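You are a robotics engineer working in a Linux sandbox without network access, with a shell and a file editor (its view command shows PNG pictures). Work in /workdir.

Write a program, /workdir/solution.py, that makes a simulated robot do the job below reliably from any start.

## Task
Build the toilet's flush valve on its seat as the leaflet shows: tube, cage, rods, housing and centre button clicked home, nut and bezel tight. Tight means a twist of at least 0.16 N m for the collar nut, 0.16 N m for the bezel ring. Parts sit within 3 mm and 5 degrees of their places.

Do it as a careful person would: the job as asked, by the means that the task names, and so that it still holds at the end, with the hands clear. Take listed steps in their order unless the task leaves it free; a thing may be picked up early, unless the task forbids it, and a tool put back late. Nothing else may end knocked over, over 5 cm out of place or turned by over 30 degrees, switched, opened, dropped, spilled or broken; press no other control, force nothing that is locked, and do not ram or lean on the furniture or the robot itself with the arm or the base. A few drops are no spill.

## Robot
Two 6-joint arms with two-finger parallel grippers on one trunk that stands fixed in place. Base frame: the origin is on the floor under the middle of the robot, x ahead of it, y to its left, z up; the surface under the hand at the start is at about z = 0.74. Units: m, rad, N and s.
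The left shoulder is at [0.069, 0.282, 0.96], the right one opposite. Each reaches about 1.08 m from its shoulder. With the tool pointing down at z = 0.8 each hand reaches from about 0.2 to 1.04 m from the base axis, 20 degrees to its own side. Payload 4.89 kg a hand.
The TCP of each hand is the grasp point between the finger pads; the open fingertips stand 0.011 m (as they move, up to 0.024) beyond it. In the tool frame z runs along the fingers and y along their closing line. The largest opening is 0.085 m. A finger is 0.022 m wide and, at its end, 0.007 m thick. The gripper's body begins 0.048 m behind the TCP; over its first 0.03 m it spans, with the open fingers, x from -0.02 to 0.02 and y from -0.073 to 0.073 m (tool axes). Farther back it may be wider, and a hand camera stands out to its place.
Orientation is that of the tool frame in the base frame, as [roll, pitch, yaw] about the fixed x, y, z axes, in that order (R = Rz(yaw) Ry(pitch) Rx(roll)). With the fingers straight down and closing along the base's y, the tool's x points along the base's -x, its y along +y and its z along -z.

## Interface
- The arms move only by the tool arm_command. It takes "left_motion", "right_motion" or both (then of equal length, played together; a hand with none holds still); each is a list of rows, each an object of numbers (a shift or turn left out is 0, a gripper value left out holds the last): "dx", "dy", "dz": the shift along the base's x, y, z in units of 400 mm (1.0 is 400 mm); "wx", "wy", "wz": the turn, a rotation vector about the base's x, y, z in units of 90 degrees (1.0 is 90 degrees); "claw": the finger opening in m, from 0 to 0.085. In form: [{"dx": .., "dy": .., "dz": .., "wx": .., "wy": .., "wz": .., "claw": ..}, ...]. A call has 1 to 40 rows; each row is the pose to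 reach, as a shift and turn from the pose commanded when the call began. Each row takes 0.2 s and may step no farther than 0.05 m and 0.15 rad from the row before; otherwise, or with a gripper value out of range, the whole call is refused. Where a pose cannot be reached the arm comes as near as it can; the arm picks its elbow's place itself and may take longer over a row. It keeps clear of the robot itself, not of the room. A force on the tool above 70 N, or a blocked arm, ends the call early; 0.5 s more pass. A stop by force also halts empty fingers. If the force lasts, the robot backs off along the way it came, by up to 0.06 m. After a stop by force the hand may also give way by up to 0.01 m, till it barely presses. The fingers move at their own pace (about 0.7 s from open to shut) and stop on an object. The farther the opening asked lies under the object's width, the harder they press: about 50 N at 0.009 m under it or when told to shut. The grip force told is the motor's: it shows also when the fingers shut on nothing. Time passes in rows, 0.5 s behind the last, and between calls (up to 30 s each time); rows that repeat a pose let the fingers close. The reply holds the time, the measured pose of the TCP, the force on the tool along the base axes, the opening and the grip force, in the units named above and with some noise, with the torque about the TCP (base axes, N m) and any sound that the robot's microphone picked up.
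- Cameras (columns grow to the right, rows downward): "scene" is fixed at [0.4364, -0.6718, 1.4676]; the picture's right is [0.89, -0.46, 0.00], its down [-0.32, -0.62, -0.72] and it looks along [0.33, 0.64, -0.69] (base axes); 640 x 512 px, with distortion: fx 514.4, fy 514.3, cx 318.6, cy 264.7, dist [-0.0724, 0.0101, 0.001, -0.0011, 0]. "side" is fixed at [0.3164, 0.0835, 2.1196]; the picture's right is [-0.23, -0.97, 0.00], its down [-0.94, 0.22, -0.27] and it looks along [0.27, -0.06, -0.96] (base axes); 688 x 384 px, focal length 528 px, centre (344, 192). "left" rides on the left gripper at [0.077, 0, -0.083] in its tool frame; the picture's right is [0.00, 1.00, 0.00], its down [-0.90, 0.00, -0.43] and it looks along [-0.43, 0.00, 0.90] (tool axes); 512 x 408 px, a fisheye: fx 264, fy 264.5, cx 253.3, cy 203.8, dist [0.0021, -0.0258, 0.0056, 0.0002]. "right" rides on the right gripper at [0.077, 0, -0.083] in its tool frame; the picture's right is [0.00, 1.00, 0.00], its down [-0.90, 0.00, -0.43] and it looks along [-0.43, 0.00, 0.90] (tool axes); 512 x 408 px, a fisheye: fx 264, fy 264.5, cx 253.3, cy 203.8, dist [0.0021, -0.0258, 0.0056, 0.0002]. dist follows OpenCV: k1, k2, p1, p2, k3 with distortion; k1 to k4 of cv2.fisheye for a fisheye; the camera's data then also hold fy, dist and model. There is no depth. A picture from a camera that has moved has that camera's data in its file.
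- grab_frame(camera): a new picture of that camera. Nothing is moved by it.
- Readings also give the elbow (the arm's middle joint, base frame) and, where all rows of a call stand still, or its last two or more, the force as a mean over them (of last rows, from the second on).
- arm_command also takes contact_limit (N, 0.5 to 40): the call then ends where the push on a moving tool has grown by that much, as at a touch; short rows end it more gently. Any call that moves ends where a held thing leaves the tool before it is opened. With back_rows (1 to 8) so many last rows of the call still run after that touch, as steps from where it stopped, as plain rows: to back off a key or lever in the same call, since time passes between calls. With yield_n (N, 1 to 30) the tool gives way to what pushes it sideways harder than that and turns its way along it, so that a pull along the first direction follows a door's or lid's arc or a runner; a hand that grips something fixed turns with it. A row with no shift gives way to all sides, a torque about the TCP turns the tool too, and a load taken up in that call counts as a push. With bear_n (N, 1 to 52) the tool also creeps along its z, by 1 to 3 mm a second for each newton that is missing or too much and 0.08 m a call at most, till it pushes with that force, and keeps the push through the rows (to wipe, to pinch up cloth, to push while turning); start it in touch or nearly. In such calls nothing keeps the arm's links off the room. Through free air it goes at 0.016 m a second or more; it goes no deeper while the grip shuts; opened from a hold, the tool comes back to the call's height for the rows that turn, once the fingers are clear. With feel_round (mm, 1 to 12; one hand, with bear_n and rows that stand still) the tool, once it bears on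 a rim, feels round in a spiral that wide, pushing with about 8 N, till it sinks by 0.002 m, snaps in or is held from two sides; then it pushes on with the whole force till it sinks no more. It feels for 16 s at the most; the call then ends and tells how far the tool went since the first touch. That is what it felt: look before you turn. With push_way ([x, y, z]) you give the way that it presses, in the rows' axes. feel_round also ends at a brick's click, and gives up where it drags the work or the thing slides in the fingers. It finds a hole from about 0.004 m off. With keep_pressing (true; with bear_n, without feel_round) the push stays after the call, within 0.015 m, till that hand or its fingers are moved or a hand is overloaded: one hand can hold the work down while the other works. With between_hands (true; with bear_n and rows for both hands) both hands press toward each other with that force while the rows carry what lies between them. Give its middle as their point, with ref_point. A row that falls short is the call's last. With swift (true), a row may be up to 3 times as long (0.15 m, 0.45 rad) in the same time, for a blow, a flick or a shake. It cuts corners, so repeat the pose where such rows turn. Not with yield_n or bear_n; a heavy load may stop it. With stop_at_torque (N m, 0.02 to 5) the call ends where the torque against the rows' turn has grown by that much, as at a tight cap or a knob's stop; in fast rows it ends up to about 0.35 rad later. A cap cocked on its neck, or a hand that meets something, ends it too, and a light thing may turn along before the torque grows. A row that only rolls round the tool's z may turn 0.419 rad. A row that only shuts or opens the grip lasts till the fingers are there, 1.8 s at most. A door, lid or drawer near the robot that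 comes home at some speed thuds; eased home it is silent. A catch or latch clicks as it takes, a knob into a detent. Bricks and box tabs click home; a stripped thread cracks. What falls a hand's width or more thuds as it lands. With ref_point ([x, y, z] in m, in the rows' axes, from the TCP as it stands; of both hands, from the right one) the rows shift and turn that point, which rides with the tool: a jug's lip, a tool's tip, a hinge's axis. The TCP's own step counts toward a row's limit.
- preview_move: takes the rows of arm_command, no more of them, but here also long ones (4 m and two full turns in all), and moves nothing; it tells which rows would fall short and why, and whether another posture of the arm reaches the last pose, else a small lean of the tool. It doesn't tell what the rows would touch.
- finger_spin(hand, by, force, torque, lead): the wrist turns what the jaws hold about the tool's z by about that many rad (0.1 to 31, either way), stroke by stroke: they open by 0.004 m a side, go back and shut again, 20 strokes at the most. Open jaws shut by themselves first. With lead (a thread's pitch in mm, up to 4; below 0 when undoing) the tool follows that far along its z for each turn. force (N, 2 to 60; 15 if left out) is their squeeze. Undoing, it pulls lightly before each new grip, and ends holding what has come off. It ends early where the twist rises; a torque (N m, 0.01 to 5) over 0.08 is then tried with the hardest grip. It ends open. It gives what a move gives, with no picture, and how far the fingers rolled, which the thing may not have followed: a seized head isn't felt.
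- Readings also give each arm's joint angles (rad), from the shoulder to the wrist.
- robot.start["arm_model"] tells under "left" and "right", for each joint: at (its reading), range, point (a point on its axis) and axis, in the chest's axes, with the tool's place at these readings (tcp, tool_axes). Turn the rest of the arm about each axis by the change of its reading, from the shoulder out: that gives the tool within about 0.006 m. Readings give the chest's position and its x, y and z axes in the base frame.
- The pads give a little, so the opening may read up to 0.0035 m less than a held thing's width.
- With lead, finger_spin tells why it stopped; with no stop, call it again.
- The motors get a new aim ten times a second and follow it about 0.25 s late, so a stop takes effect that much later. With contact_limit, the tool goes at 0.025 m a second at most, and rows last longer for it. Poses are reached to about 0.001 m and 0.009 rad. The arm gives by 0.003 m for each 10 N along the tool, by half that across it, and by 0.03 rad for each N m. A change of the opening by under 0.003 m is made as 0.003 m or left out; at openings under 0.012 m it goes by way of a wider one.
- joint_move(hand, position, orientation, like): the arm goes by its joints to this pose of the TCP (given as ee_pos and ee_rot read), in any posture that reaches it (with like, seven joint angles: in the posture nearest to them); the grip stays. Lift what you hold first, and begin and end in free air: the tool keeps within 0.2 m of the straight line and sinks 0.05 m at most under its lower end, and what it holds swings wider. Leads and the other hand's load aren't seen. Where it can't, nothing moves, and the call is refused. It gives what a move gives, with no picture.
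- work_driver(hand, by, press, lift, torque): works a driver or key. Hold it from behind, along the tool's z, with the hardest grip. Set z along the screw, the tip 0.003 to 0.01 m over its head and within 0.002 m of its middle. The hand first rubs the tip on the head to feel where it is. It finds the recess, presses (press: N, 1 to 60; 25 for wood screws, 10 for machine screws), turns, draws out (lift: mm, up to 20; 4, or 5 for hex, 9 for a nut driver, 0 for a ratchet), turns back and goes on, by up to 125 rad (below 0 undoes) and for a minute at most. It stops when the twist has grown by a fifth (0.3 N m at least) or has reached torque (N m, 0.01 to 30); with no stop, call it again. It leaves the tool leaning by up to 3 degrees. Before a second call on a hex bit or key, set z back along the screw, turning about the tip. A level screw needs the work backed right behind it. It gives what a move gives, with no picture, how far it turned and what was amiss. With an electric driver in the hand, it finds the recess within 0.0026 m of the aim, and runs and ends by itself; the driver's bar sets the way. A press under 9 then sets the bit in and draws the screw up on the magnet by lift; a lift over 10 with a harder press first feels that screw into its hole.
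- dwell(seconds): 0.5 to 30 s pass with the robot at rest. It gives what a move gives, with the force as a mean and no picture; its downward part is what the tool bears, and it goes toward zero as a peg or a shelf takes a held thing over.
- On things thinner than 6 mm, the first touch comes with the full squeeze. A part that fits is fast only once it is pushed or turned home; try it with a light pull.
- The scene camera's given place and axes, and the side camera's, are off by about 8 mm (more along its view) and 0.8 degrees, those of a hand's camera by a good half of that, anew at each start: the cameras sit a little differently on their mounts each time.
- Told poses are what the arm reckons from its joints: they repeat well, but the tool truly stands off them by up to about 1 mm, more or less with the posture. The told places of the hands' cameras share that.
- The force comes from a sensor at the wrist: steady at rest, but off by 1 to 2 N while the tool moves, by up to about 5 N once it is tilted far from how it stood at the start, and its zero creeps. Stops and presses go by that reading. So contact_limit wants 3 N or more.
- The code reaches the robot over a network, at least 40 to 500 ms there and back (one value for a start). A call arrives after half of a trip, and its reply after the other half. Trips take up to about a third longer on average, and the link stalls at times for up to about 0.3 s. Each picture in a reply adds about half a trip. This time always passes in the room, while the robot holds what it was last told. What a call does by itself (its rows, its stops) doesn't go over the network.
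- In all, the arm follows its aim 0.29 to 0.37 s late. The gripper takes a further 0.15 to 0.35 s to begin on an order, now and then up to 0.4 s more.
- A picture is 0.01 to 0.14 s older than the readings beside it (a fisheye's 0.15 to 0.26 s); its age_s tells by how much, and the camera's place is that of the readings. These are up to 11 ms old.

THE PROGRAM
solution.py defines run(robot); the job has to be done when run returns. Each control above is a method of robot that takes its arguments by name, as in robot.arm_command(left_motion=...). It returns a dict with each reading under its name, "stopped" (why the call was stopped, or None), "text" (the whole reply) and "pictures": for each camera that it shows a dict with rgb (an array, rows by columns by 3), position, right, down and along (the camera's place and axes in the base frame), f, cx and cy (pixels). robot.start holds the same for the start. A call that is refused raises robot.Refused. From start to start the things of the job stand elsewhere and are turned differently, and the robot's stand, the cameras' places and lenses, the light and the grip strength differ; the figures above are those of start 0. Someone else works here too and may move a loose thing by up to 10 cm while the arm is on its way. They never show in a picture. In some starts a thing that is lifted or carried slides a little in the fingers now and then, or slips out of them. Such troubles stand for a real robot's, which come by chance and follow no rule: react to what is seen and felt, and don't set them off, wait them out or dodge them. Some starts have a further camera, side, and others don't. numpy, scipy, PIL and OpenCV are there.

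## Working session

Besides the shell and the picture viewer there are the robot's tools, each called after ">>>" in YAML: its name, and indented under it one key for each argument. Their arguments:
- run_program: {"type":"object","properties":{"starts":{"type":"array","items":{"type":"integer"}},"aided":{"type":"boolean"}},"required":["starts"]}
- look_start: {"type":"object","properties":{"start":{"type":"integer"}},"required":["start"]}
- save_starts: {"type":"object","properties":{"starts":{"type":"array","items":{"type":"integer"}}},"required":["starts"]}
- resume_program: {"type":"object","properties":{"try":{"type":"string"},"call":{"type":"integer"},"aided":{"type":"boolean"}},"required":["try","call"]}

Start 0 reads:
clock: 0.0
left_ee_pos: [0.5545, 0.3177, 1.0806]
left_ee_rot: [-3.14, 0.0, -3.142]
left_force: [0.0, 0.0, 0.0]
left_wrist_torque: [0.0, 0.0, 0.0]
left_finger_gap: 0.0853
left_grip_force: 0.1
left_joint angles: [-0.065, 0.0, 0.0, 1.731, 1.73, 1.569, -0.065]
left_elbow: [0.0601, 0.4129, 1.3851]
right_ee_pos: [0.5416, -0.1435, 1.0867]
right_ee_rot: [-3.141, 0.0, 3.142]
right_force: [0.0, 0.0, 0.0]
right_wrist_torque: [0.0, 0.0, 0.0]
right_finger_gap: 0.0853
right_grip_force: 0.0
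right_joint angles: [0.276, 0.119, 0.0, 1.588, 1.707, 1.571, 0.278]
right_elbow: [0.1069, -0.4, 1.3821]
chest position: [0.0, 0.0, 0.96]
chest axes: [[1.0, 0.0, 0.0], [0.0, 1.0, 0.0], [0.0, 0.0, 1.0]]
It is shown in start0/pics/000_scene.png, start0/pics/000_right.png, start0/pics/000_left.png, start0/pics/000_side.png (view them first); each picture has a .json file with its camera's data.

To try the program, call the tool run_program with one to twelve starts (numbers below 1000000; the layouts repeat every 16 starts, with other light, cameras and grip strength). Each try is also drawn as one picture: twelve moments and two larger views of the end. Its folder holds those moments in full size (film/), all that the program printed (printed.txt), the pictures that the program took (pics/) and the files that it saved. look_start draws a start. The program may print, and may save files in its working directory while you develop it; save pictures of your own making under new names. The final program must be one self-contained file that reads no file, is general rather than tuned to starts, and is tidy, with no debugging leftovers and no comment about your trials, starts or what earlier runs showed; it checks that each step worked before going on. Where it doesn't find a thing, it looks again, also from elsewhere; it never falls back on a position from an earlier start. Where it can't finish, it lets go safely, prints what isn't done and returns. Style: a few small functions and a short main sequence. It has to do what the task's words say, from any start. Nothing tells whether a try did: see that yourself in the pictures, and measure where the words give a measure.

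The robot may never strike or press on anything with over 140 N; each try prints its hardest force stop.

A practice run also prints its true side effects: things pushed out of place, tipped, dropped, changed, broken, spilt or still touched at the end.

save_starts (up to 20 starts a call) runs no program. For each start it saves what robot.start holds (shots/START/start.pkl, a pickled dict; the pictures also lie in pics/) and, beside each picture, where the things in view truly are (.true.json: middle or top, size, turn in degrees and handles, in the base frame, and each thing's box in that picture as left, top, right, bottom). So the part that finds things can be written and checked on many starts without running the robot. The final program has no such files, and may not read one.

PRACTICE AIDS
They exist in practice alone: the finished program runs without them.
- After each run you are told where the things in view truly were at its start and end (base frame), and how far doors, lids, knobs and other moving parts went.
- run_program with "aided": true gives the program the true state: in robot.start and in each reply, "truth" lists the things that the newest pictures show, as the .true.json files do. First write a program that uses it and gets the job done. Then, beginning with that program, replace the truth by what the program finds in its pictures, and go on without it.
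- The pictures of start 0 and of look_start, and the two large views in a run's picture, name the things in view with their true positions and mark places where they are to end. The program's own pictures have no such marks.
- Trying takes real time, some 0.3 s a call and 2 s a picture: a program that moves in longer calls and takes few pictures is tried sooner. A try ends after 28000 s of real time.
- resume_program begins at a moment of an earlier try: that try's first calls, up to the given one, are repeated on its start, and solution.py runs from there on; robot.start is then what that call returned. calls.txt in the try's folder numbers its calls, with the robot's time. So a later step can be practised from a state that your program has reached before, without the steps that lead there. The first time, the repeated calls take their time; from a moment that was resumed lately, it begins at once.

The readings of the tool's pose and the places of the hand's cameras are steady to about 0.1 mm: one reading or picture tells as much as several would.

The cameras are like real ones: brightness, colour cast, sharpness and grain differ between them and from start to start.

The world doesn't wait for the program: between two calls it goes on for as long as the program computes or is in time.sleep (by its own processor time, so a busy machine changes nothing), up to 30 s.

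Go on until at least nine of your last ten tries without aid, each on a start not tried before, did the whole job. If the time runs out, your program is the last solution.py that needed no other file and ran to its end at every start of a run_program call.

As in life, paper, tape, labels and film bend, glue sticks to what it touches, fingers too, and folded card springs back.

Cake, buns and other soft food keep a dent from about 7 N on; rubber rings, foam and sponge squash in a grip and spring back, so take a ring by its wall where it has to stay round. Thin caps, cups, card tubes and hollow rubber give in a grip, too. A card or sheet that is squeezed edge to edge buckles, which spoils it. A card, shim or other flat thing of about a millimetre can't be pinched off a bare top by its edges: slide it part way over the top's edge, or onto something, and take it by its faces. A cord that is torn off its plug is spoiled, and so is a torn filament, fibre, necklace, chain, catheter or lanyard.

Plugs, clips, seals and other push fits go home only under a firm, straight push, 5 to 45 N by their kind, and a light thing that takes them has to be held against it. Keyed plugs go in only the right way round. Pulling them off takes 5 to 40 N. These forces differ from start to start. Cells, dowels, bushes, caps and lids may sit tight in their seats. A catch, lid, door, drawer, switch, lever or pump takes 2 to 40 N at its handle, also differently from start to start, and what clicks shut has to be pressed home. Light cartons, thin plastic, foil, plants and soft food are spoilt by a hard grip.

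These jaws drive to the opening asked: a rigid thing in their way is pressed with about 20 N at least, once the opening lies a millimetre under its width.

```bash
cd /workdir; ls -laR . | head -50; cat start0/pics/*.json; nproc; free -g; python3 -c "import cv2, scipy, numpy; print(cv2.__version__, scipy.__version__, numpy.__version__)"
```

```text
.:
total 16
drwxr-xr-x  4 agent agent 4096 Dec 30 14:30 .
drwxr-xr-x 22 root  root  4096 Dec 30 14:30 ..
drwxr-xr-x  2 agent agent 4096 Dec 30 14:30 pics
drwxr-xr-x  3 agent agent 4096 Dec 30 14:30 start0

./pics:
total 8
drwxr-xr-x 2 agent agent 4096 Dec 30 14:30 .
drwxr-xr-x 4 agent agent 4096 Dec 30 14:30 ..

./start0:
total 12
drwxr-xr-x 3 agent agent 4096 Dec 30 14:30 .
drwxr-xr-x 4 agent agent 4096 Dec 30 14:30 ..
drwxr-xr-x 2 agent agent 4096 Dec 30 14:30 pics

./start0/pics:
total 1512
drwxr-xr-x 2 agent agent   4096 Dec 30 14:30 .
drwxr-xr-x 3 agent agent   4096 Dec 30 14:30 ..
-rw-r--r-- 1 agent agent    272 Jan  1  1970 000_left.json
-rw-r--r-- 1 agent agent 284523 Jan  1  1970 000_left.png
-rw-r--r-- 1 agent agent    271 Jan  1  1970 000_right.json
-rw-r--r-- 1 agent agent 288312 Jan  1  1970 000_right.png
-rw-r--r-- 1 agent agent    275 Jan  1  1970 000_scene.json
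-rw-r--r-- 1 agent agent 536933 Jan  1  1970 000_scene.png
-rw-r--r-- 1 agent agent    198 Jan  1  1970 000_side.json
-rw-r--r-- 1 agent agent 403555 Jan  1  1970 000_side.png
{"position": [0.4773, 0.3175, 1.1635], "right": [0.0002, 1.0, -0.0007], "down": [0.9024, 0.0001, 0.4309], "along": [0.4309, -0.0007, -0.9024], "f": 264.0, "cx": 253.3, "cy": 203.8, "fy": 264.5, "dist": [0.0021, -0.0258, 0.0056, 0.0002], "model": "fisheye", "age_s": 0.228}{"position": [0.4645, -0.1437, 1.1698], "right": [0.0004, 1.0, 0.001], "down": [0.9023, -0.0008, 0.4312], "along": [0.4312, 0.0007, -0.9023], "f": 264.0, "cx": 253.3, "cy": 203.8, "fy": 264.5, "dist": [0.0021, -0.0258, 0.0056, 0.0002], "model": "fisheye", "age_s": 0.157}{"position": [0.4364, -0.6718, 1.4676], "right": [0.8895, -0.4569, 0.0], "down": [-0.317, -0.6172, -0.7201], "along": [0.329, 0.6406, -0.6938], "f": 514.4, "cx": 318.6, "cy": 264.7, "fy": 514.3, "dist": [-0.0724, 0.0101, 0.001, -0.0011, 0], "model": "radial", "age_s": 0.027}{"position": [0.3164, 0.0835, 2.1196], "right": [-0.2335, -0.9724, 0.0], "down": [-0.935, 0.2245, -0.2745], "along": [0.2669, -0.0641, -0.9616], "f": 527.5, "cx": 344.0, "cy": 192.0, "age_s": 0.029}2
               total        used        free      shared  buff/cache   available
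Mem:               3           0           3           0           0           3
Swap:              0           0           0
4.12.0 1.16.1 2.3.5
```

View /workdir/start0/pics/000_scene.png

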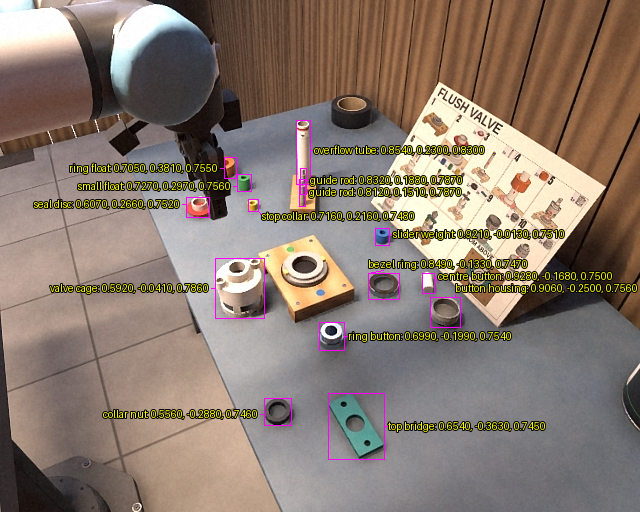

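View /workdir/start0/pics/000_right.png

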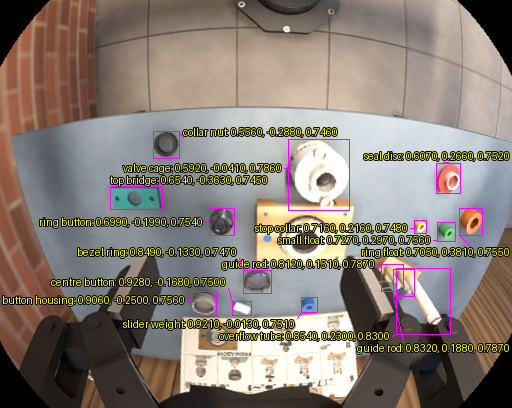

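View /workdir/start0/pics/000_left.png

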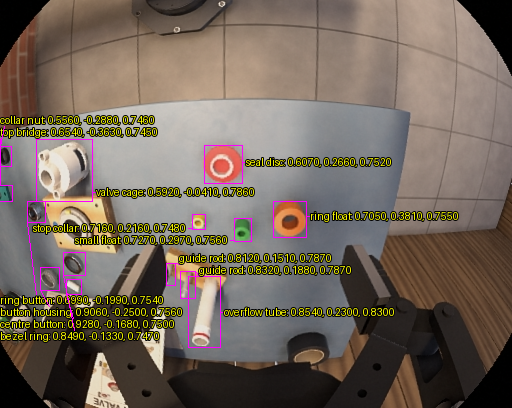

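View /workdir/start0/pics/000_side.png

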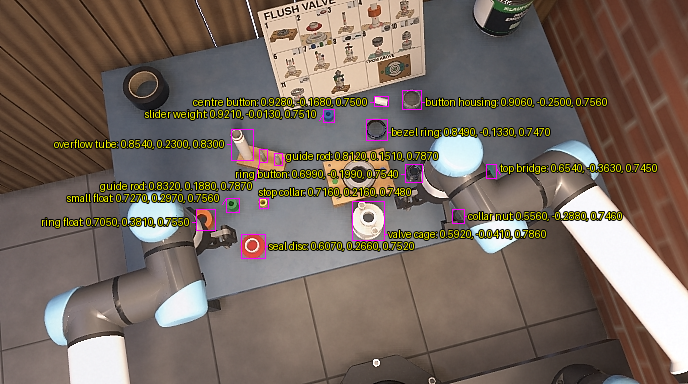

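>>> save_starts:
  starts: [0,1,2,3,4,5,6,7,8,9,10,11,12,13,14,15]

```text
shots/0: start.pkl, pics/000_scene.true.json, pics/000_right.true.json, pics/000_left.true.json, pics/000_side.true.json
shots/1: start.pkl, pics/000_scene.true.json, pics/000_right.true.json, pics/000_left.true.json, pics/000_side.true.json
shots/2: start.pkl, pics/000_scene.true.json, pics/000_right.true.json, pics/000_left.true.json, pics/000_side.true.json
shots/3: start.pkl, pics/000_scene.true.json, pics/000_right.true.json, pics/000_left.true.json, pics/000_side.true.json
shots/4: start.pkl, pics/000_scene.true.json, pics/000_right.true.json, pics/000_left.true.json, pics/000_side.true.json
shots/5: start.pkl, pics/000_scene.true.json, pics/000_right.true.json, pics/000_left.true.json, pics/000_side.true.json
shots/6: start.pkl, pics/000_scene.true.json, pics/000_right.true.json, pics/000_left.true.json, pics/000_side.true.json
shots/7: start.pkl, pics/000_scene.true.json, pics/000_right.true.json, pics/000_left.true.json, pics/000_side.true.json
shots/8: start.pkl, pics/000_scene.true.json, pics/000_right.true.json, pics/000_left.true.json, pics/000_side.true.json
shots/9: start.pkl, pics/000_scene.true.json, pics/000_right.true.json, pics/000_left.true.json, pics/000_side.true.json
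shots/10: start.pkl, pics/000_scene.true.json, pics/000_right.true.json, pics/000_left.true.json, pics/000_side.true.json
shots/11: start.pkl, pics/000_scene.true.json, pics/000_right.true.json, pics/000_left.true.json, pics/000_side.true.json
shots/12: start.pkl, pics/000_scene.true.json, pics/000_right.true.json, pics/000_left.true.json, pics/000_side.true.json
shots/13: start.pkl, pics/000_scene.true.json, pics/000_right.true.json, pics/000_left.true.json, pics/000_side.true.json
shots/14: start.pkl, pics/000_scene.true.json, pics/000_right.true.json, pics/000_left.true.json, pics/000_side.true.json
shots/15: start.pkl, pics/000_scene.true.json, pics/000_right.true.json, pics/000_left.true.json, pics/000_side.true.json
```

```bash
cd /workdir; ls shots/0 shots/0/pics; python3 -c "
import json,pickle
d=json.load(open('shots/0/pics/000_scene.true.json'))
print(type(d))
for t in (d if isinstance(d,list) else d.items()): print(t)
s=pickle.load(open('shots/0/start.pkl','rb'))
for k,v in s.items():
    if k=='pictures':
        for c,p in v.items(): print(c,{a:(b if a!='rgb' else b.shape) for a,b in p.items()})
    else: print(k,repr(v))
"
```

```text
shots/0:
pics
start.pkl

shots/0/pics:
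000_left.json
000_left.png
000_left.true.json
000_right.json
000_right.png
000_right.true.json
000_scene.json
000_scene.png
000_scene.true.json
000_side.json
000_side.png
000_side.true.json
<class 'dict'>
('time_s', 0.0)
('things', [{'name': 'seal disc', 'centre': [0.607, 0.266, 0.752], 'size': [0.064, 0.064, 0.024], 'yaw': -152.0, 'tilt': 0, 'foot_top_z': [0.74, 0.764], 'box': [186, 197, 209, 217]}, {'name': 'ring float', 'centre': [0.705, 0.381, 0.755], 'size': [0.055, 0.055, 0.03], 'yaw': -63.0, 'tilt': 0, 'foot_top_z': [0.74, 0.77], 'box': [224, 157, 236, 178]}, {'name': 'stop collar', 'centre': [0.716, 0.216, 0.748], 'size': [0.021, 0.021, 0.016], 'yaw': -1.0, 'tilt': 0, 'foot_top_z': [0.74, 0.756], 'box': [248, 199, 258, 211]}, {'name': 'small float', 'centre': [0.727, 0.297, 0.756], 'size': [0.028, 0.028, 0.032], 'yaw': -145.0, 'tilt': 0, 'foot_top_z': [0.74, 0.772], 'box': [237, 174, 251, 191]}, {'name': 'slider weight', 'centre': [0.921, -0.013, 0.751], 'size': [0.028, 0.028, 0.022], 'yaw': -13.0, 'tilt': 0, 'foot_top_z': [0.74, 0.762], 'box': [375, 228, 389, 245]}, {'name': 'top bridge', 'centre': [0.654, -0.363, 0.745], 'size': [0.1, 0.042, 0.01], 'yaw': -90.0, 'tilt': 0, 'foot_top_z': [0.74, 0.75], 'box': [328, 393, 384, 459]}, {'name': 'ring button', 'centre': [0.699, -0.199, 0.754], 'size': [0.043, 0.043, 0.028], 'yaw': -159.0, 'tilt': 0, 'foot_top_z': [0.74, 0.768], 'box': [319, 322, 344, 350]}, {'name': 'overflow tube', 'centre': [0.854, 0.23, 0.83], 'size': [0.027, 0.027, 0.168], 'yaw': -118.0, 'tilt': 0, 'foot_top_z': [0.746, 0.914], 'box': [296, 120, 310, 184]}, {'name': 'valve cage', 'centre': [0.592, -0.041, 0.786], 'size': [0.093, 0.08, 0.092], 'yaw': -168.0, 'tilt': 0, 'foot_top_z': [0.74, 0.832], 'box': [215, 258, 264, 318]}, {'name': 'guide rod',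 'centre': [0.832, 0.188, 0.787], 'size': [0.012, 0.012, 0.083], 'yaw': -118.0, 'tilt': 0, 'foot_top_z': [0.746, 0.829], 'box': [300, 168, 306, 194]}, {'name': 'guide rod', 'centre': [0.812, 0.151, 0.787], 'size': [0.012, 0.012, 0.083], 'yaw': -118.0, 'tilt': 0, 'foot_top_z': [0.746, 0.829], 'box': [299, 179, 305, 206]}, {'name': 'collar nut', 'centre': [0.556, -0.288, 0.746], 'size': [0.04, 0.04, 0.012], 'yaw': 149.0, 'tilt': 0, 'foot_top_z': [0.74, 0.752], 'box': [264, 398, 291, 425]}, {'name': 'button housing', 'centre': [0.906, -0.25, 0.756], 'size': [0.051, 0.051, 0.032], 'yaw': 161.0, 'tilt': 0, 'foot_top_z': [0.74, 0.772], 'box': [430, 297, 460, 327]}, {'name': 'centre button', 'centre': [0.928, -0.168, 0.75], 'size': [0.02, 0.02, 0.038], 'yaw': 60.0, 'tilt': 90, 'foot_top_z': [0.74, 0.76], 'box': [422, 273, 434, 293]}, {'name': 'bezel ring', 'centre': [0.849, -0.133, 0.747], 'size': [0.057, 0.057, 0.013], 'yaw': 38.0, 'tilt': 0, 'foot_top_z': [0.74, 0.753], 'box': [368, 273, 399, 299]}])
stopped None
text 'clock: 0.0\nleft_ee_pos: [0.5545, 0.3177, 1.0806]\nleft_ee_rot: [-3.14, 0.0, -3.142]\nleft_force: [0.0, 0.0, 0.0]\nleft_wrist_torque: [0.0, 0.0, 0.0]\nleft_finger_gap: 0.0853\nleft_grip_force: 0.1\nleft_joint angles: [-0.065, 0.0, 0.0, 1.731, 1.73, 1.569, -0.065]\nleft_elbow: [0.0601, 0.4129, 1.3851]\nright_ee_pos: [0.5416, -0.1435, 1.0867]\nright_ee_rot: [-3.141, 0.0, 3.142]\nright_force: [0.0, 0.0, 0.0]\nright_wrist_torque: [0.0, 0.0, 0.0]\nright_finger_gap: 0.0853\nright_grip_force: 0.0\nright_joint angles: [0.276, 0.119, 0.0, 1.588, 1.707, 1.571, 0.278]\nright_elbow: [0.1069, -0.4, 1.3821]\nchest position: [0.0, 0.0, 0.96]\nchest axes: [[1.0, 0.0, 0.0], [0.0, 1.0, 0.0], [0.0, 0.0, 1.0]]'
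clock 0.0
left_ee_pos [0.5545, 0.3177, 1.0806]
left_ee_rot [-3.14, 0.0, -3.142]
left_force [0.0, 0.0, 0.0]
left_wrist_torque [0.0, 0.0, 0.0]
left_finger_gap 0.0853
left_grip_force 0.1
left_joint angles [-0.065, 0.0, 0.0, 1.731, 1.73, 1.569, -0.065]
left_elbow [0.0601, 0.4129, 1.3851]
right_ee_pos [0.5416, -0.1435, 1.0867]
right_ee_rot [-3.141, 0.0, 3.142]
right_force [0.0, 0.0, 0.0]
right_wrist_torque [0.0, 0.0, 0.0]
right_finger_gap 0.0853
right_grip_force 0.0
right_joint angles [0.276, 0.119, 0.0, 1.588, 1.707, 1.571, 0.278]
right_elbow [0.1069, -0.4, 1.3821]
chest position [0.0, 0.0, 0.96]
chest axes [[1.0, 0.0, 0.0], [0.0, 1.0, 0.0], [0.0, 0.0, 1.0]]
scene {'position': array([ 0.4364, -0.6718,  1.4676]), 'right': array([ 0.8895, -0.4569,  0.    ]), 'down': array([-0.317 , -0.6172, -0.7201]), 'along': array([ 0.329 ,  0.6406, -0.6938]), 'f': 514.4, 'cx': 318.6, 'cy': 264.7, 'fy': 514.3, 'dist': array([-0.0724,  0.0101,  0.001 , -0.0011,  0.    ]), 'model': 'radial', 'age_s': 0.027, 'rgb': (512, 640, 3)}
right {'position': array([ 0.4645, -0.1437,  1.1698]), 'right': array([4.e-04, 1.e+00, 1.e-03]), 'down': array([ 9.023e-01, -8.000e-04,  4.312e-01]), 'along': array([ 4.312e-01,  7.000e-04, -9.023e-01]), 'f': 264.0, 'cx': 253.3, 'cy': 203.8, 'fy': 264.5, 'dist': array([ 0.0021, -0.0258,  0.0056,  0.0002]), 'model': 'fisheye', 'age_s': 0.157, 'rgb': (408, 512, 3)}
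left {'position': array([0.4773, 0.3175, 1.1635]), 'right': array([ 2.e-04,  1.e+00, -7.e-04]), 'down': array([9.024e-01, 1.000e-04, 4.309e-01]), 'along': array([ 4.309e-01, -7.000e-04, -9.024e-01]), 'f': 264.0, 'cx': 253.3, 'cy': 203.8, 'fy': 264.5, 'dist': array([ 0.0021, -0.0258,  0.0056,  0.0002]), 'model': 'fisheye', 'age_s': 0.228, 'rgb': (408, 512, 3)}
side {'position': array([0.3164, 0.0835, 2.1196]), 'right': array([-0.2335, -0.9724,  0.    ]), 'down': array([-0.935 ,  0.2245, -0.2745]), 'along': array([ 0.2669, -0.0641, -0.9616]), 'f': 527.5, 'cx': 344.0, 'cy': 192.0, 'age_s': 0.029, 'rgb': (384, 688, 3)}
arm_model {'left': {'at': [-0.0651, -0.00035, 0.0, 1.73084, 1.7298, 1.56975, -0.06493], 'range': [[-2.96706, 2.96706], [-1.65806, 1.95477], [0.0, 0.0], [0.03491, 2.86234], [-1.15192, 4.76475], [-2.96706, 2.96706], [-3.05433, 3.05433]], 'point': [[0.06, 0.42, 0.0], [0.069, 0.2823, 0.0], [0.069, 0.2823, 0.0], [0.0603, 0.413, 0.425], [0.4465, 0.4382, 0.3627], [0.4547, 0.3114, 0.3627], [0.5545, 0.3178, 0.2626]], 'axis': [[0.0, 0.0, -1.0], [-0.065, 0.9979, 0.0], [0.0, 0.0, 0.0], [-0.065, 0.9979, 0.0], [0.065, -0.9979, 0.0], [0.9979, 0.065, -0.0007], [0.0006, 0.0011, 1.0]], 'slides': [False, False, False, False, False, False, False], 'tcp': [0.5544, 0.3177, 0.1206], 'tool_axes': [[-1.0, -0.0001, 0.0006], [-0.0001, 1.0, -0.0011], [-0.0006, -0.0011, -1.0]]}, 'right': {'at': [0.27646, 0.11886, 0.0, 1.58825, 1.70728, 1.57027, 0.27681], 'range': [[-2.96706, 2.96706], [-1.65806, 1.95477], [0.0, 0.0], [0.03491, 2.86234], [-1.15192, 4.76475], [-2.96706, 2.96706], [-3.05433, 3.05433]], 'point': [[0.06, -0.42, 0.0], [0.0223, -0.2872, 0.0], [0.0223, -0.2872, 0.0], [0.1066, -0.3995, 0.422], [0.4802, -0.2935, 0.3687], [0.4455, -0.1713, 0.3687], [0.5417, -0.1439, 0.2687]], 'axis':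 [[0.0, 0.0, 1.0], [-0.273, 0.962, 0.0], [0.0, 0.0, 0.0], [-0.273, 0.962, 0.0], [0.273, -0.962, 0.0], [-0.962, -0.273, -0.0002], [0.0, 0.0006, -1.0]], 'slides': [False, False, False, False, False, False, False], 'tcp': [0.5417, -0.1438, 0.1267], 'tool_axes': [[-1.0, 0.0003, 0.0], [0.0003, 1.0, 0.0006], [0.0, 0.0006, -1.0]]}}
```

```bash
cd /workdir; mkdir -p tmp; python3 -c "
import json,pickle,cv2,numpy as np
ims=[]
for i in range(16):
    s=pickle.load(open(f'shots/{i}/start.pkl','rb'))
    ims.append(s['pictures']['scene']['rgb'][:,:,::-1])
    print(i,[ (c,p['rgb'].shape, np.round(p['position'],3).tolist()) for c,p in s['pictures'].items()], s['left_ee_pos'],s['right_ee_pos'])
for k in range(4):
    a=ims[4*k:4*k+4]
    cv2.imwrite(f'tmp/sc{k}.png',np.vstack([np.hstack(a[:2]),np.hstack(a[2:])]))
s=pickle.load(open(f'shots/0/start.pkl','rb'))
im=s['pictures']['scene']['rgb'][:,:,::-1]
cv2.imwrite('tmp/leaf.png',cv2.resize(im[70:340,360:620],None,fx=4,fy=4,interpolation=cv2.INTER_CUBIC))
"
```

```text
0 [('scene', (512, 640, 3), [0.436, -0.672, 1.468]), ('right', (408, 512, 3), [0.464, -0.144, 1.17]), ('left', (408, 512, 3), [0.477, 0.318, 1.164]), ('side', (384, 688, 3), [0.316, 0.084, 2.12])] [0.5545, 0.3177, 1.0806] [0.5416, -0.1435, 1.0867]
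1 [('scene', (512, 640, 3), [0.048, 1.153, 1.542]), ('right', (408, 512, 3), [0.483, -0.013, 1.108]), ('left', (408, 512, 3), [0.582, 0.462, 1.156]), ('side', (384, 688, 3), [0.197, 0.474, 2.133])] [0.6595, 0.4618, 1.073] [0.5607, -0.0134, 1.0251]
2 [('scene', (512, 640, 3), [0.825, 0.582, 1.634]), ('right', (408, 512, 3), [0.494, -0.243, 1.123]), ('left', (408, 512, 3), [0.406, 0.285, 1.183]), ('side', (384, 688, 3), [0.312, 0.134, 1.808])] [0.4825, 0.2855, 1.0999] [0.5709, -0.2426, 1.0396]
3 [('scene', (512, 640, 3), [0.994, 0.643, 1.516]), ('right', (408, 512, 3), [0.459, -0.166, 1.154]), ('left', (408, 512, 3), [0.494, 0.378, 1.116]), ('side', (384, 688, 3), [0.331, 0.098, 1.806])] [0.5706, 0.3785, 1.0325] [0.5357, -0.1656, 1.0708]
4 [('scene', (512, 640, 3), [-0.005, -0.532, 1.37]), ('right', (408, 512, 3), [0.467, -0.136, 1.166]), ('left', (408, 512, 3), [0.418, 0.33, 1.176]), ('side', (384, 688, 3), [0.412, 0.198, 1.816])] [0.4947, 0.3299, 1.0935] [0.5438, -0.1366, 1.083]
5 [('scene', (512, 640, 3), [0.801, 0.612, 1.541]), ('right', (408, 512, 3), [0.442, -0.305, 1.082]), ('left', (408, 512, 3), [0.465, 0.251, 1.093]), ('side', (384, 688, 3), [0.303, -0.022, 1.818])] [0.5421, 0.2507, 1.0102] [0.5172, -0.3052, 1.0023]
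6 [('scene', (512, 640, 3), [0.933, 0.644, 1.676]), ('right', (408, 512, 3), [0.526, -0.107, 1.158]), ('left', (408, 512, 3), [0.518, 0.464, 1.078]), ('side', (384, 688, 3), [0.326, 0.167, 1.827])] [0.5955, 0.4644, 0.996] [0.6039, -0.1072, 1.0747]
7 [('scene', (512, 640, 3), [0.196, 0.767, 1.411]), ('right', (408, 512, 3), [0.464, -0.148, 1.122]), ('left', (408, 512, 3), [0.597, 0.39, 1.149]), ('side', (384, 688, 3), [0.542, -0.025, 1.855])] [0.6739, 0.3901, 1.0668] [0.5403, -0.149, 1.0389]
8 [('scene', (512, 640, 3), [-0.157, 1.052, 1.56]), ('right', (408, 512, 3), [0.477, -0.09, 1.115]), ('left', (408, 512, 3), [0.53, 0.362, 1.117]), ('side', (384, 688, 3), [0.207, 0.217, 1.848])] [0.6073, 0.3622, 1.0339] [0.5532, -0.0893, 1.0318]
9 [('scene', (512, 640, 3), [0.374, 1.016, 1.565]), ('right', (408, 512, 3), [0.602, -0.295, 1.084]), ('left', (408, 512, 3), [0.463, 0.153, 1.145]), ('side', (384, 688, 3), [0.411, -0.066, 1.809])] [0.5395, 0.153, 1.0623] [0.6793, -0.2951, 1.001]
10 [('scene', (512, 640, 3), [0.288, 0.285, 1.656]), ('right', (408, 512, 3), [0.638, -0.376, 1.111]), ('left', (408, 512, 3), [0.552, 0.238, 1.17]), ('side', (384, 688, 3), [0.399, -0.288, 1.797])] [0.6294, 0.238, 1.0871] [0.7144, -0.3763, 1.0281]
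11 [('scene', (512, 640, 3), [0.933, 0.358, 1.666]), ('right', (408, 512, 3), [0.514, -0.323, 1.084]), ('left', (408, 512, 3), [0.51, 0.164, 1.155]), ('side', (384, 688, 3), [0.409, -0.208, 1.865])] [0.5873, 0.1635, 1.0726] [0.5907, -0.323, 1.0001]
12 [('scene', (512, 640, 3), [0.191, -0.673, 1.371]), ('right', (408, 512, 3), [0.522, -0.362, 1.164]), ('left', (408, 512, 3), [0.459, 0.161, 1.158]), ('side', (384, 688, 3), [0.332, -0.106, 2.124])] [0.5365, 0.161, 1.0755] [0.5997, -0.3618, 1.0811]
13 [('scene', (512, 640, 3), [0.249, -0.739, 1.422]), ('right', (408, 512, 3), [0.51, -0.221, 1.141]), ('left', (408, 512, 3), [0.492, 0.254, 1.091]), ('side', (384, 688, 3), [0.825, 0.049, 1.837])] [0.5683, 0.2541, 1.008] [0.5897, -0.2201, 1.0586]
14 [('scene', (512, 640, 3), [0.971, -0.442, 1.582]), ('right', (408, 512, 3), [0.566, -0.284, 1.085]), ('left', (408, 512, 3), [0.447, 0.197, 1.155]), ('side', (384, 688, 3), [0.464, -0.129, 1.757])] [0.5246, 0.1972, 1.0724] [0.6423, -0.2847, 1.0019]
15 [('scene', (512, 640, 3), [0.021, 0.594, 1.404]), ('right', (408, 512, 3), [0.613, -0.282, 1.099]), ('left', (408, 512, 3), [0.44, 0.323, 1.158]), ('side', (384, 688, 3), [0.276, 0.186, 1.769])] [0.5169, 0.3232, 1.0752] [0.6898, -0.2819, 1.0161]
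```

View /workdir/tmp/sc0.png

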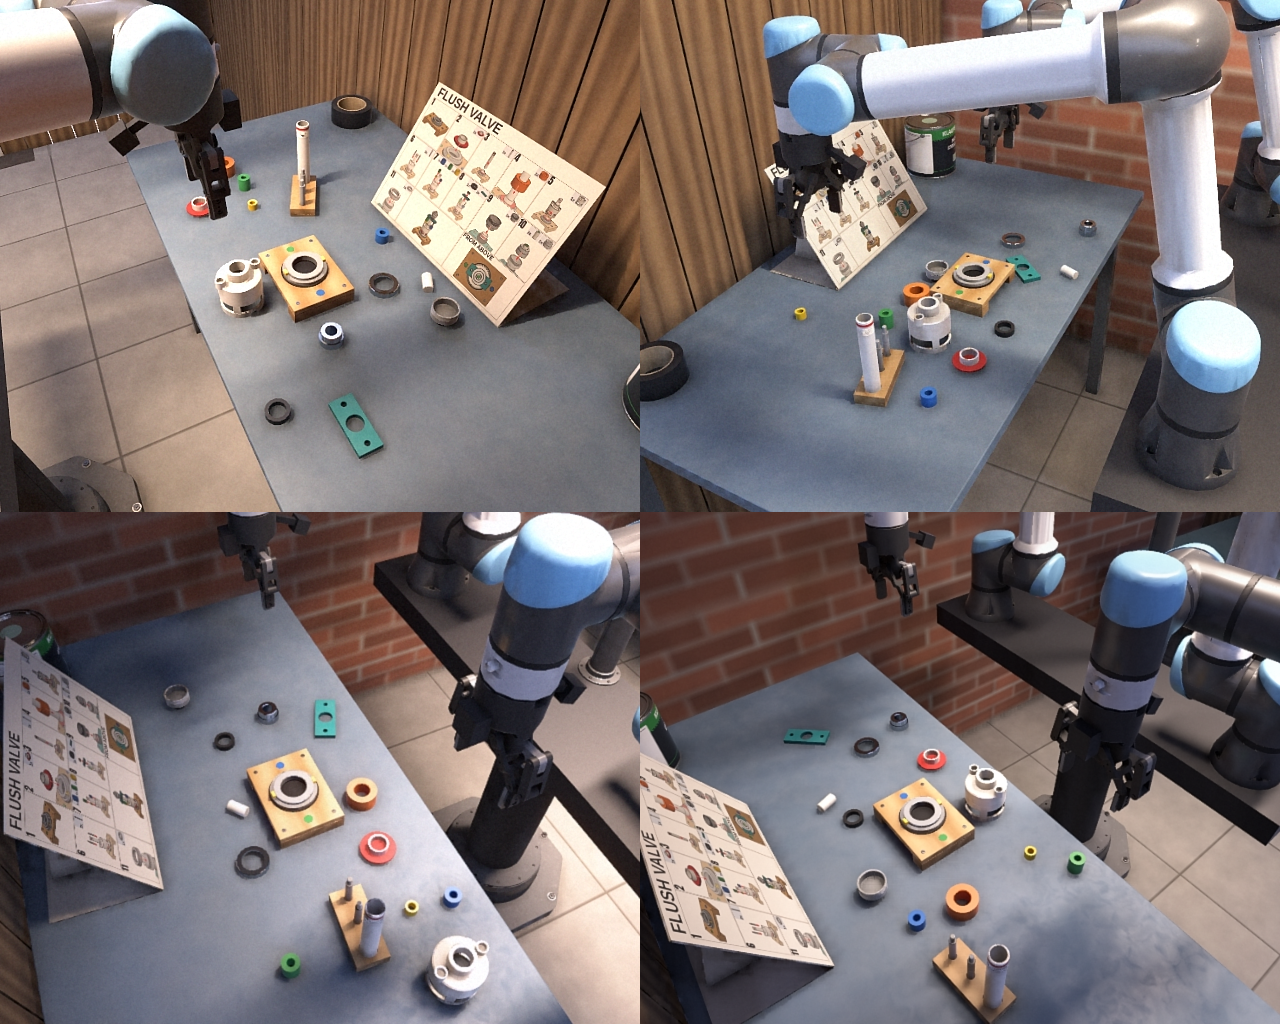

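View /workdir/tmp/leaf.png

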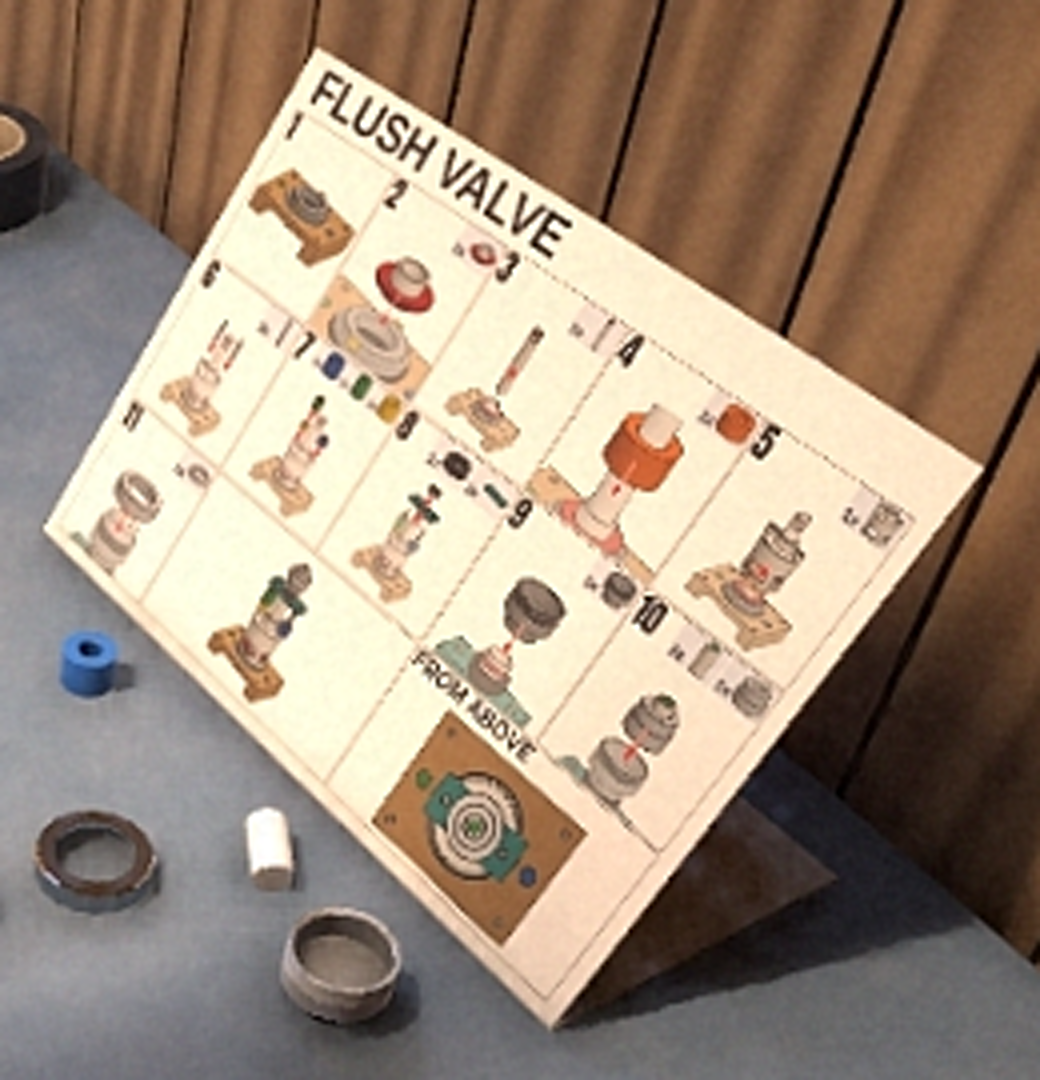

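View /workdir/tmp/sc1.png

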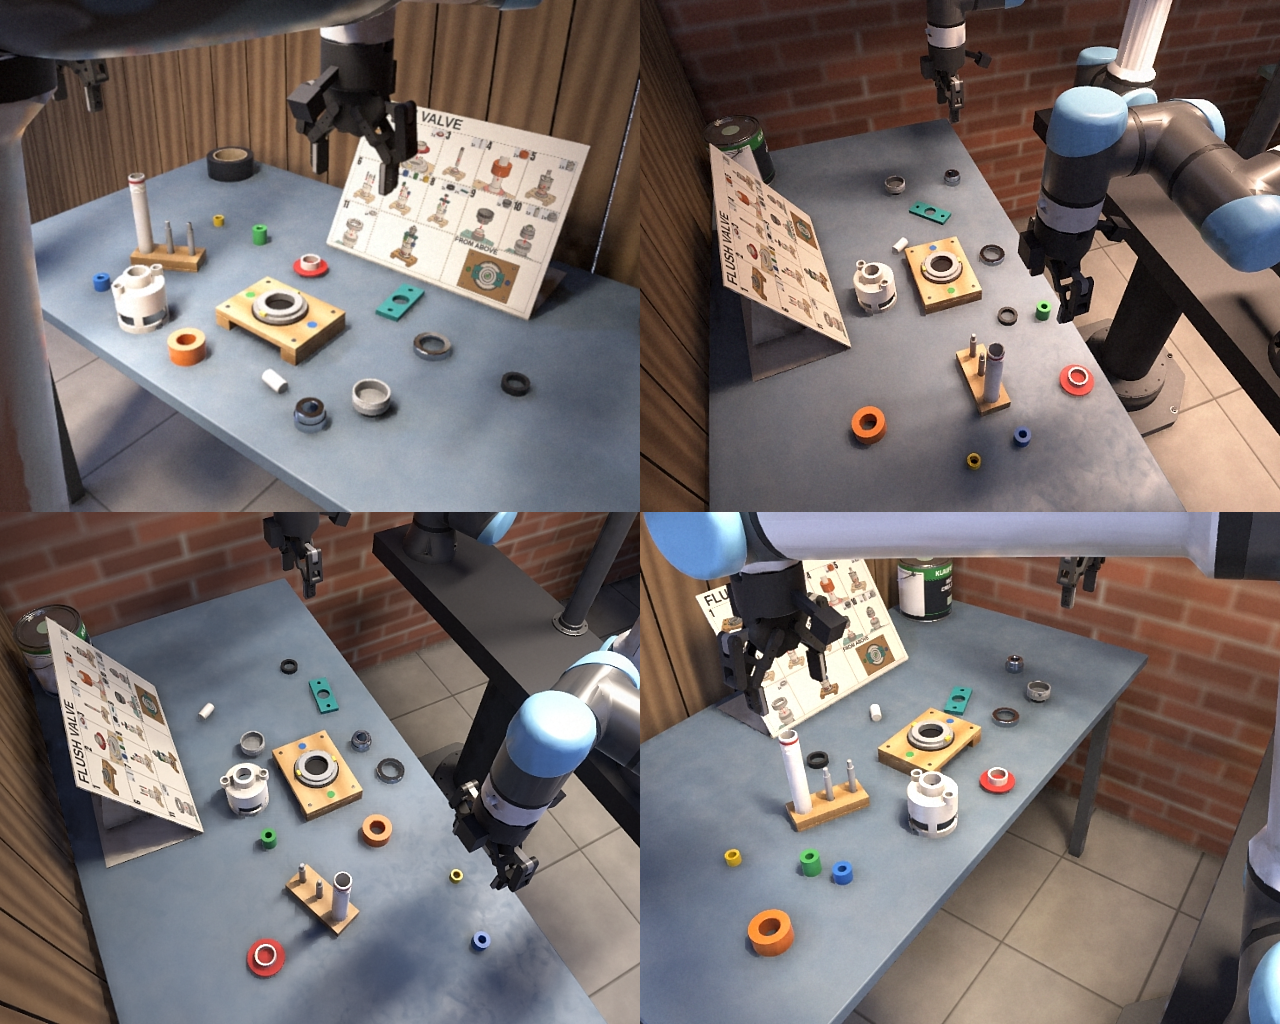

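View /workdir/tmp/sc2.png

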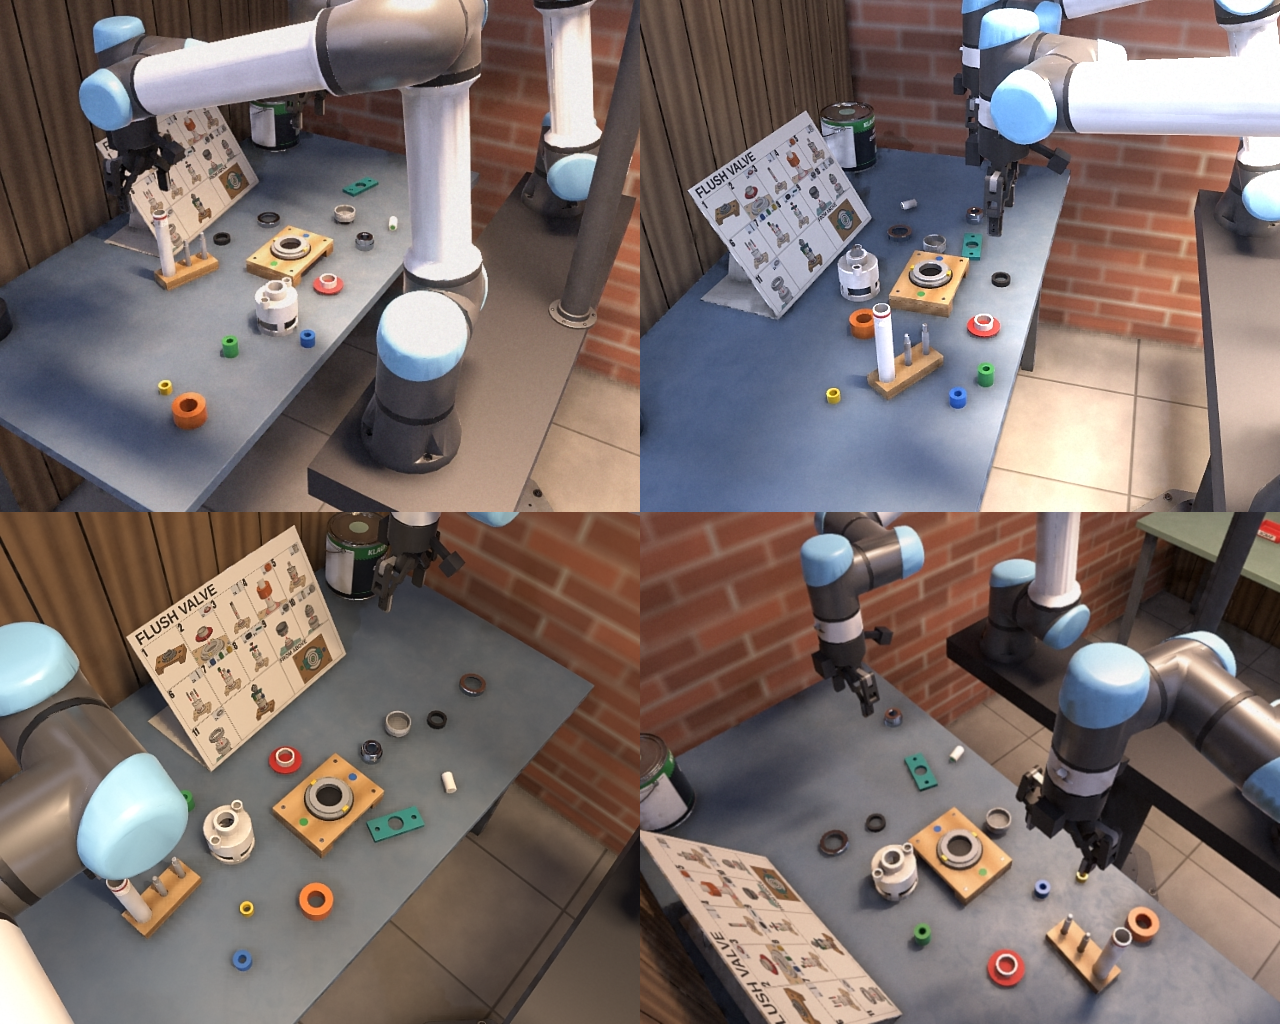

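View /workdir/tmp/sc3.png

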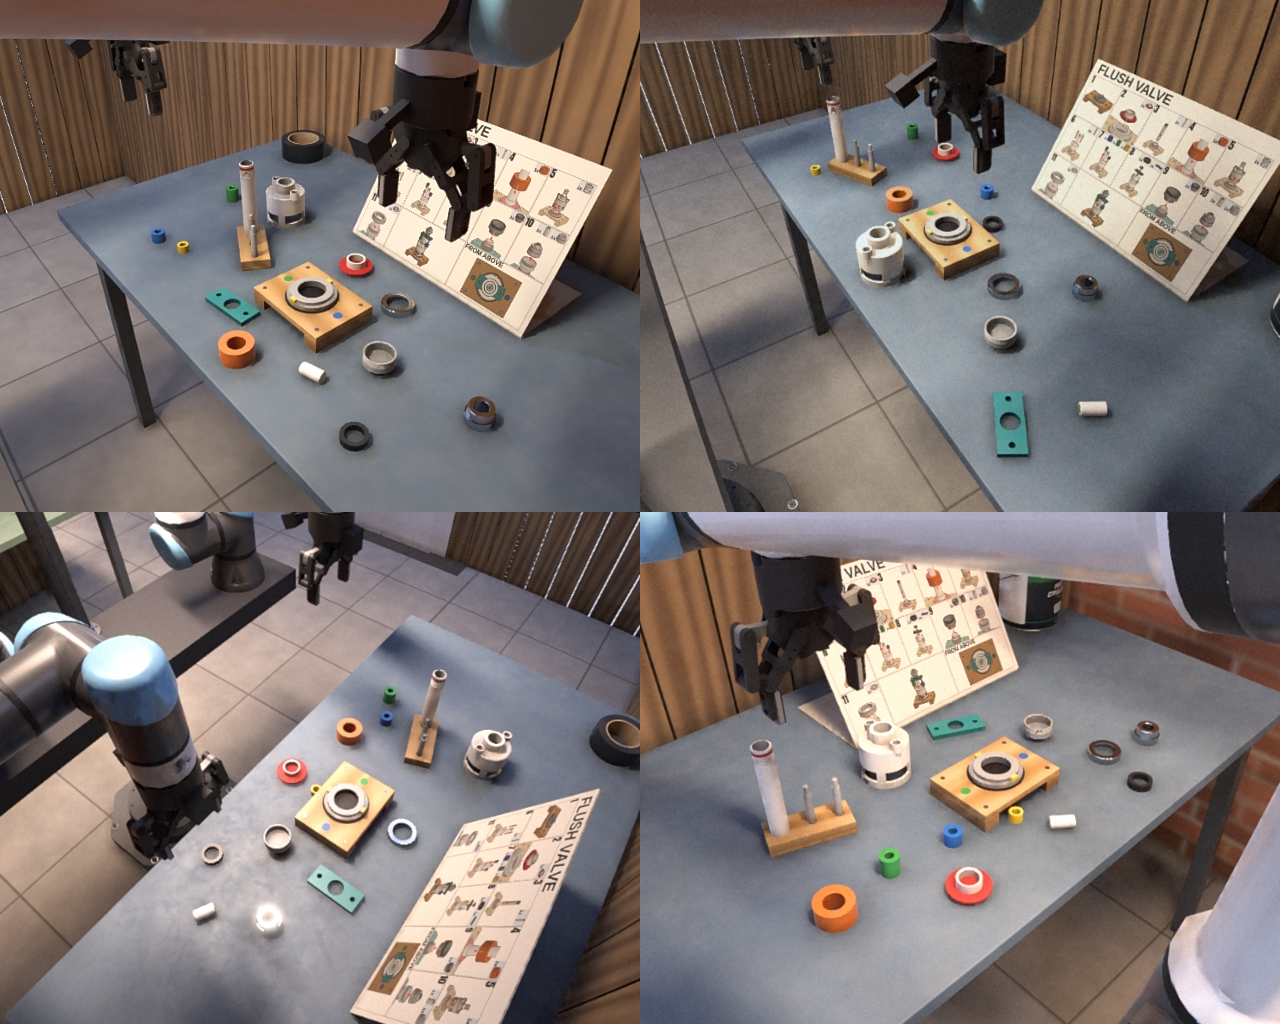

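```bash
cd /workdir; python3 -c "
import json,glob
from collections import defaultdict
allv=defaultdict(list)
for i in range(16):
    seen={}
    for f in glob.glob(f'shots/{i}/pics/*.true.json'):
        d=json.load(open(f))
        ks=set(d.keys())
        for t in d['things']:
            seen[(t['name'],tuple(t['centre']))]=t
    for (n,c),t in seen.items():
        allv[n].append((i,c,t['size'],t['yaw'],t['tilt'],t['foot_top_z'],{k:v for k,v in t.items() if k not in ('name','centre','size','yaw','tilt','foot_top_z','box')}))
import numpy as np
for n,v in allv.items():
    c=np.array([x[1] for x in v])
    print(n,len(v),'x',c[:,0].min(),c[:,0].max(),'y',c[:,1].min(),c[:,1].max(),'z',sorted(set(c[:,2])),set(tuple(x[2]) for x in v),set(x[4] for x in v),[x[6] for x in v if x[6]][:2])
print(ks)
for x in allv['centre button']: print(x)
"
```

```text
seal disc 16 x 0.398 0.91 y -0.117 0.394 z [np.float64(0.752)] {(0.064, 0.064, 0.024)} {0} []
ring float 16 x 0.412 0.843 y -0.11 0.527 z [np.float64(0.755)] {(0.055, 0.055, 0.03)} {0} []
stop collar 16 x 0.422 0.85 y 0.002 0.503 z [np.float64(0.748)] {(0.021, 0.021, 0.016)} {0} []
small float 16 x 0.451 0.822 y 0.029 0.401 z [np.float64(0.756)] {(0.028, 0.028, 0.032)} {0} []
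slider weight 16 x 0.341 0.921 y -0.013 0.536 z [np.float64(0.751)] {(0.028, 0.028, 0.022)} {0} []
top bridge 16 x 0.481 0.8 y -0.435 -0.004 z [np.float64(0.745)] {(0.1, 0.042, 0.01)} {0} []
ring button 16 x 0.406 0.799 y -0.445 0.064 z [np.float64(0.754)] {(0.043, 0.043, 0.028)} {0} []
overflow tube 16 x 0.547 0.854 y 0.157 0.476 z [np.float64(0.83)] {(0.027, 0.027, 0.168)} {0} []
valve cage 16 x 0.424 0.893 y -0.093 0.406 z [np.float64(0.786)] {(0.093, 0.08, 0.092)} {0} []
guide rod 32 x 0.54 0.832 y 0.079 0.43 z [np.float64(0.787)] {(0.012, 0.012, 0.083)} {0} []
collar nut 16 x 0.415 0.877 y -0.409 0.206 z [np.float64(0.746)] {(0.04, 0.04, 0.012)} {0} []
button housing 16 x 0.458 0.906 y -0.385 0.167 z [np.float64(0.756)] {(0.051, 0.051, 0.032)} {0} []
centre button 16 x 0.387 0.928 y -0.485 0.017 z [np.float64(0.75)] {(0.02, 0.02, 0.038)} {90} []
bezel ring 16 x 0.491 0.853 y -0.543 0.155 z [np.float64(0.747)] {(0.057, 0.057, 0.013)} {0} []
parts holder 14 x 0.544 0.789 y 0.12 0.436 z [np.float64(0.751)] {(0.13, 0.056, 0.022)} {0} []
leaflet 1 x 0.909 0.909 y -0.111 -0.111 z [np.float64(0.873)] {(0.42, 0.193, 0.265)} {0} []
{'things', 'time_s'}
(0, (0.928, -0.168, 0.75), [0.02, 0.02, 0.038], 60.0, 90, [0.74, 0.76], {})
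(1, (0.4, -0.041, 0.75), [0.02, 0.02, 0.038], -23.0, 90, [0.74, 0.76], {})
(2, (0.723, -0.024, 0.75), [0.02, 0.02, 0.038], -51.0, 90, [0.74, 0.76], {})
(3, (0.796, -0.067, 0.75), [0.02, 0.02, 0.038], -161.0, 90, [0.74, 0.76], {})
(4, (0.506, -0.041, 0.75), [0.02, 0.02, 0.038], 79.0, 90, [0.74, 0.76], {})
(5, (0.685, -0.171, 0.75), [0.02, 0.02, 0.038], -141.0, 90, [0.74, 0.76], {})
(6, (0.816, -0.167, 0.75), [0.02, 0.02, 0.038], -146.0, 90, [0.74, 0.76], {})
(7, (0.887, 0.017, 0.75), [0.02, 0.02, 0.038], -44.0, 90, [0.74, 0.76], {})
(8, (0.387, -0.203, 0.75), [0.02, 0.02, 0.038], 113.0, 90, [0.74, 0.76], {})
(9, (0.875, -0.367, 0.75), [0.02, 0.02, 0.038], -136.0, 90, [0.74, 0.76], {})
(10, (0.486, -0.299, 0.75), [0.02, 0.02, 0.038], -39.0, 90, [0.74, 0.76], {})
(11, (0.393, -0.255, 0.75), [0.02, 0.02, 0.038], 18.0, 90, [0.74, 0.76], {})
(12, (0.572, -0.219, 0.75), [0.02, 0.02, 0.038], 106.0, 90, [0.74, 0.76], {})
(13, (0.641, -0.485, 0.75), [0.02, 0.02, 0.038], 147.0, 90, [0.74, 0.76], {})
(14, (0.642, -0.322, 0.75), [0.02, 0.02, 0.038], -118.0, 90, [0.74, 0.76], {})
(15, (0.438, -0.009, 0.75), [0.02, 0.02, 0.038], 51.0, 90, [0.74, 0.76], {})
```

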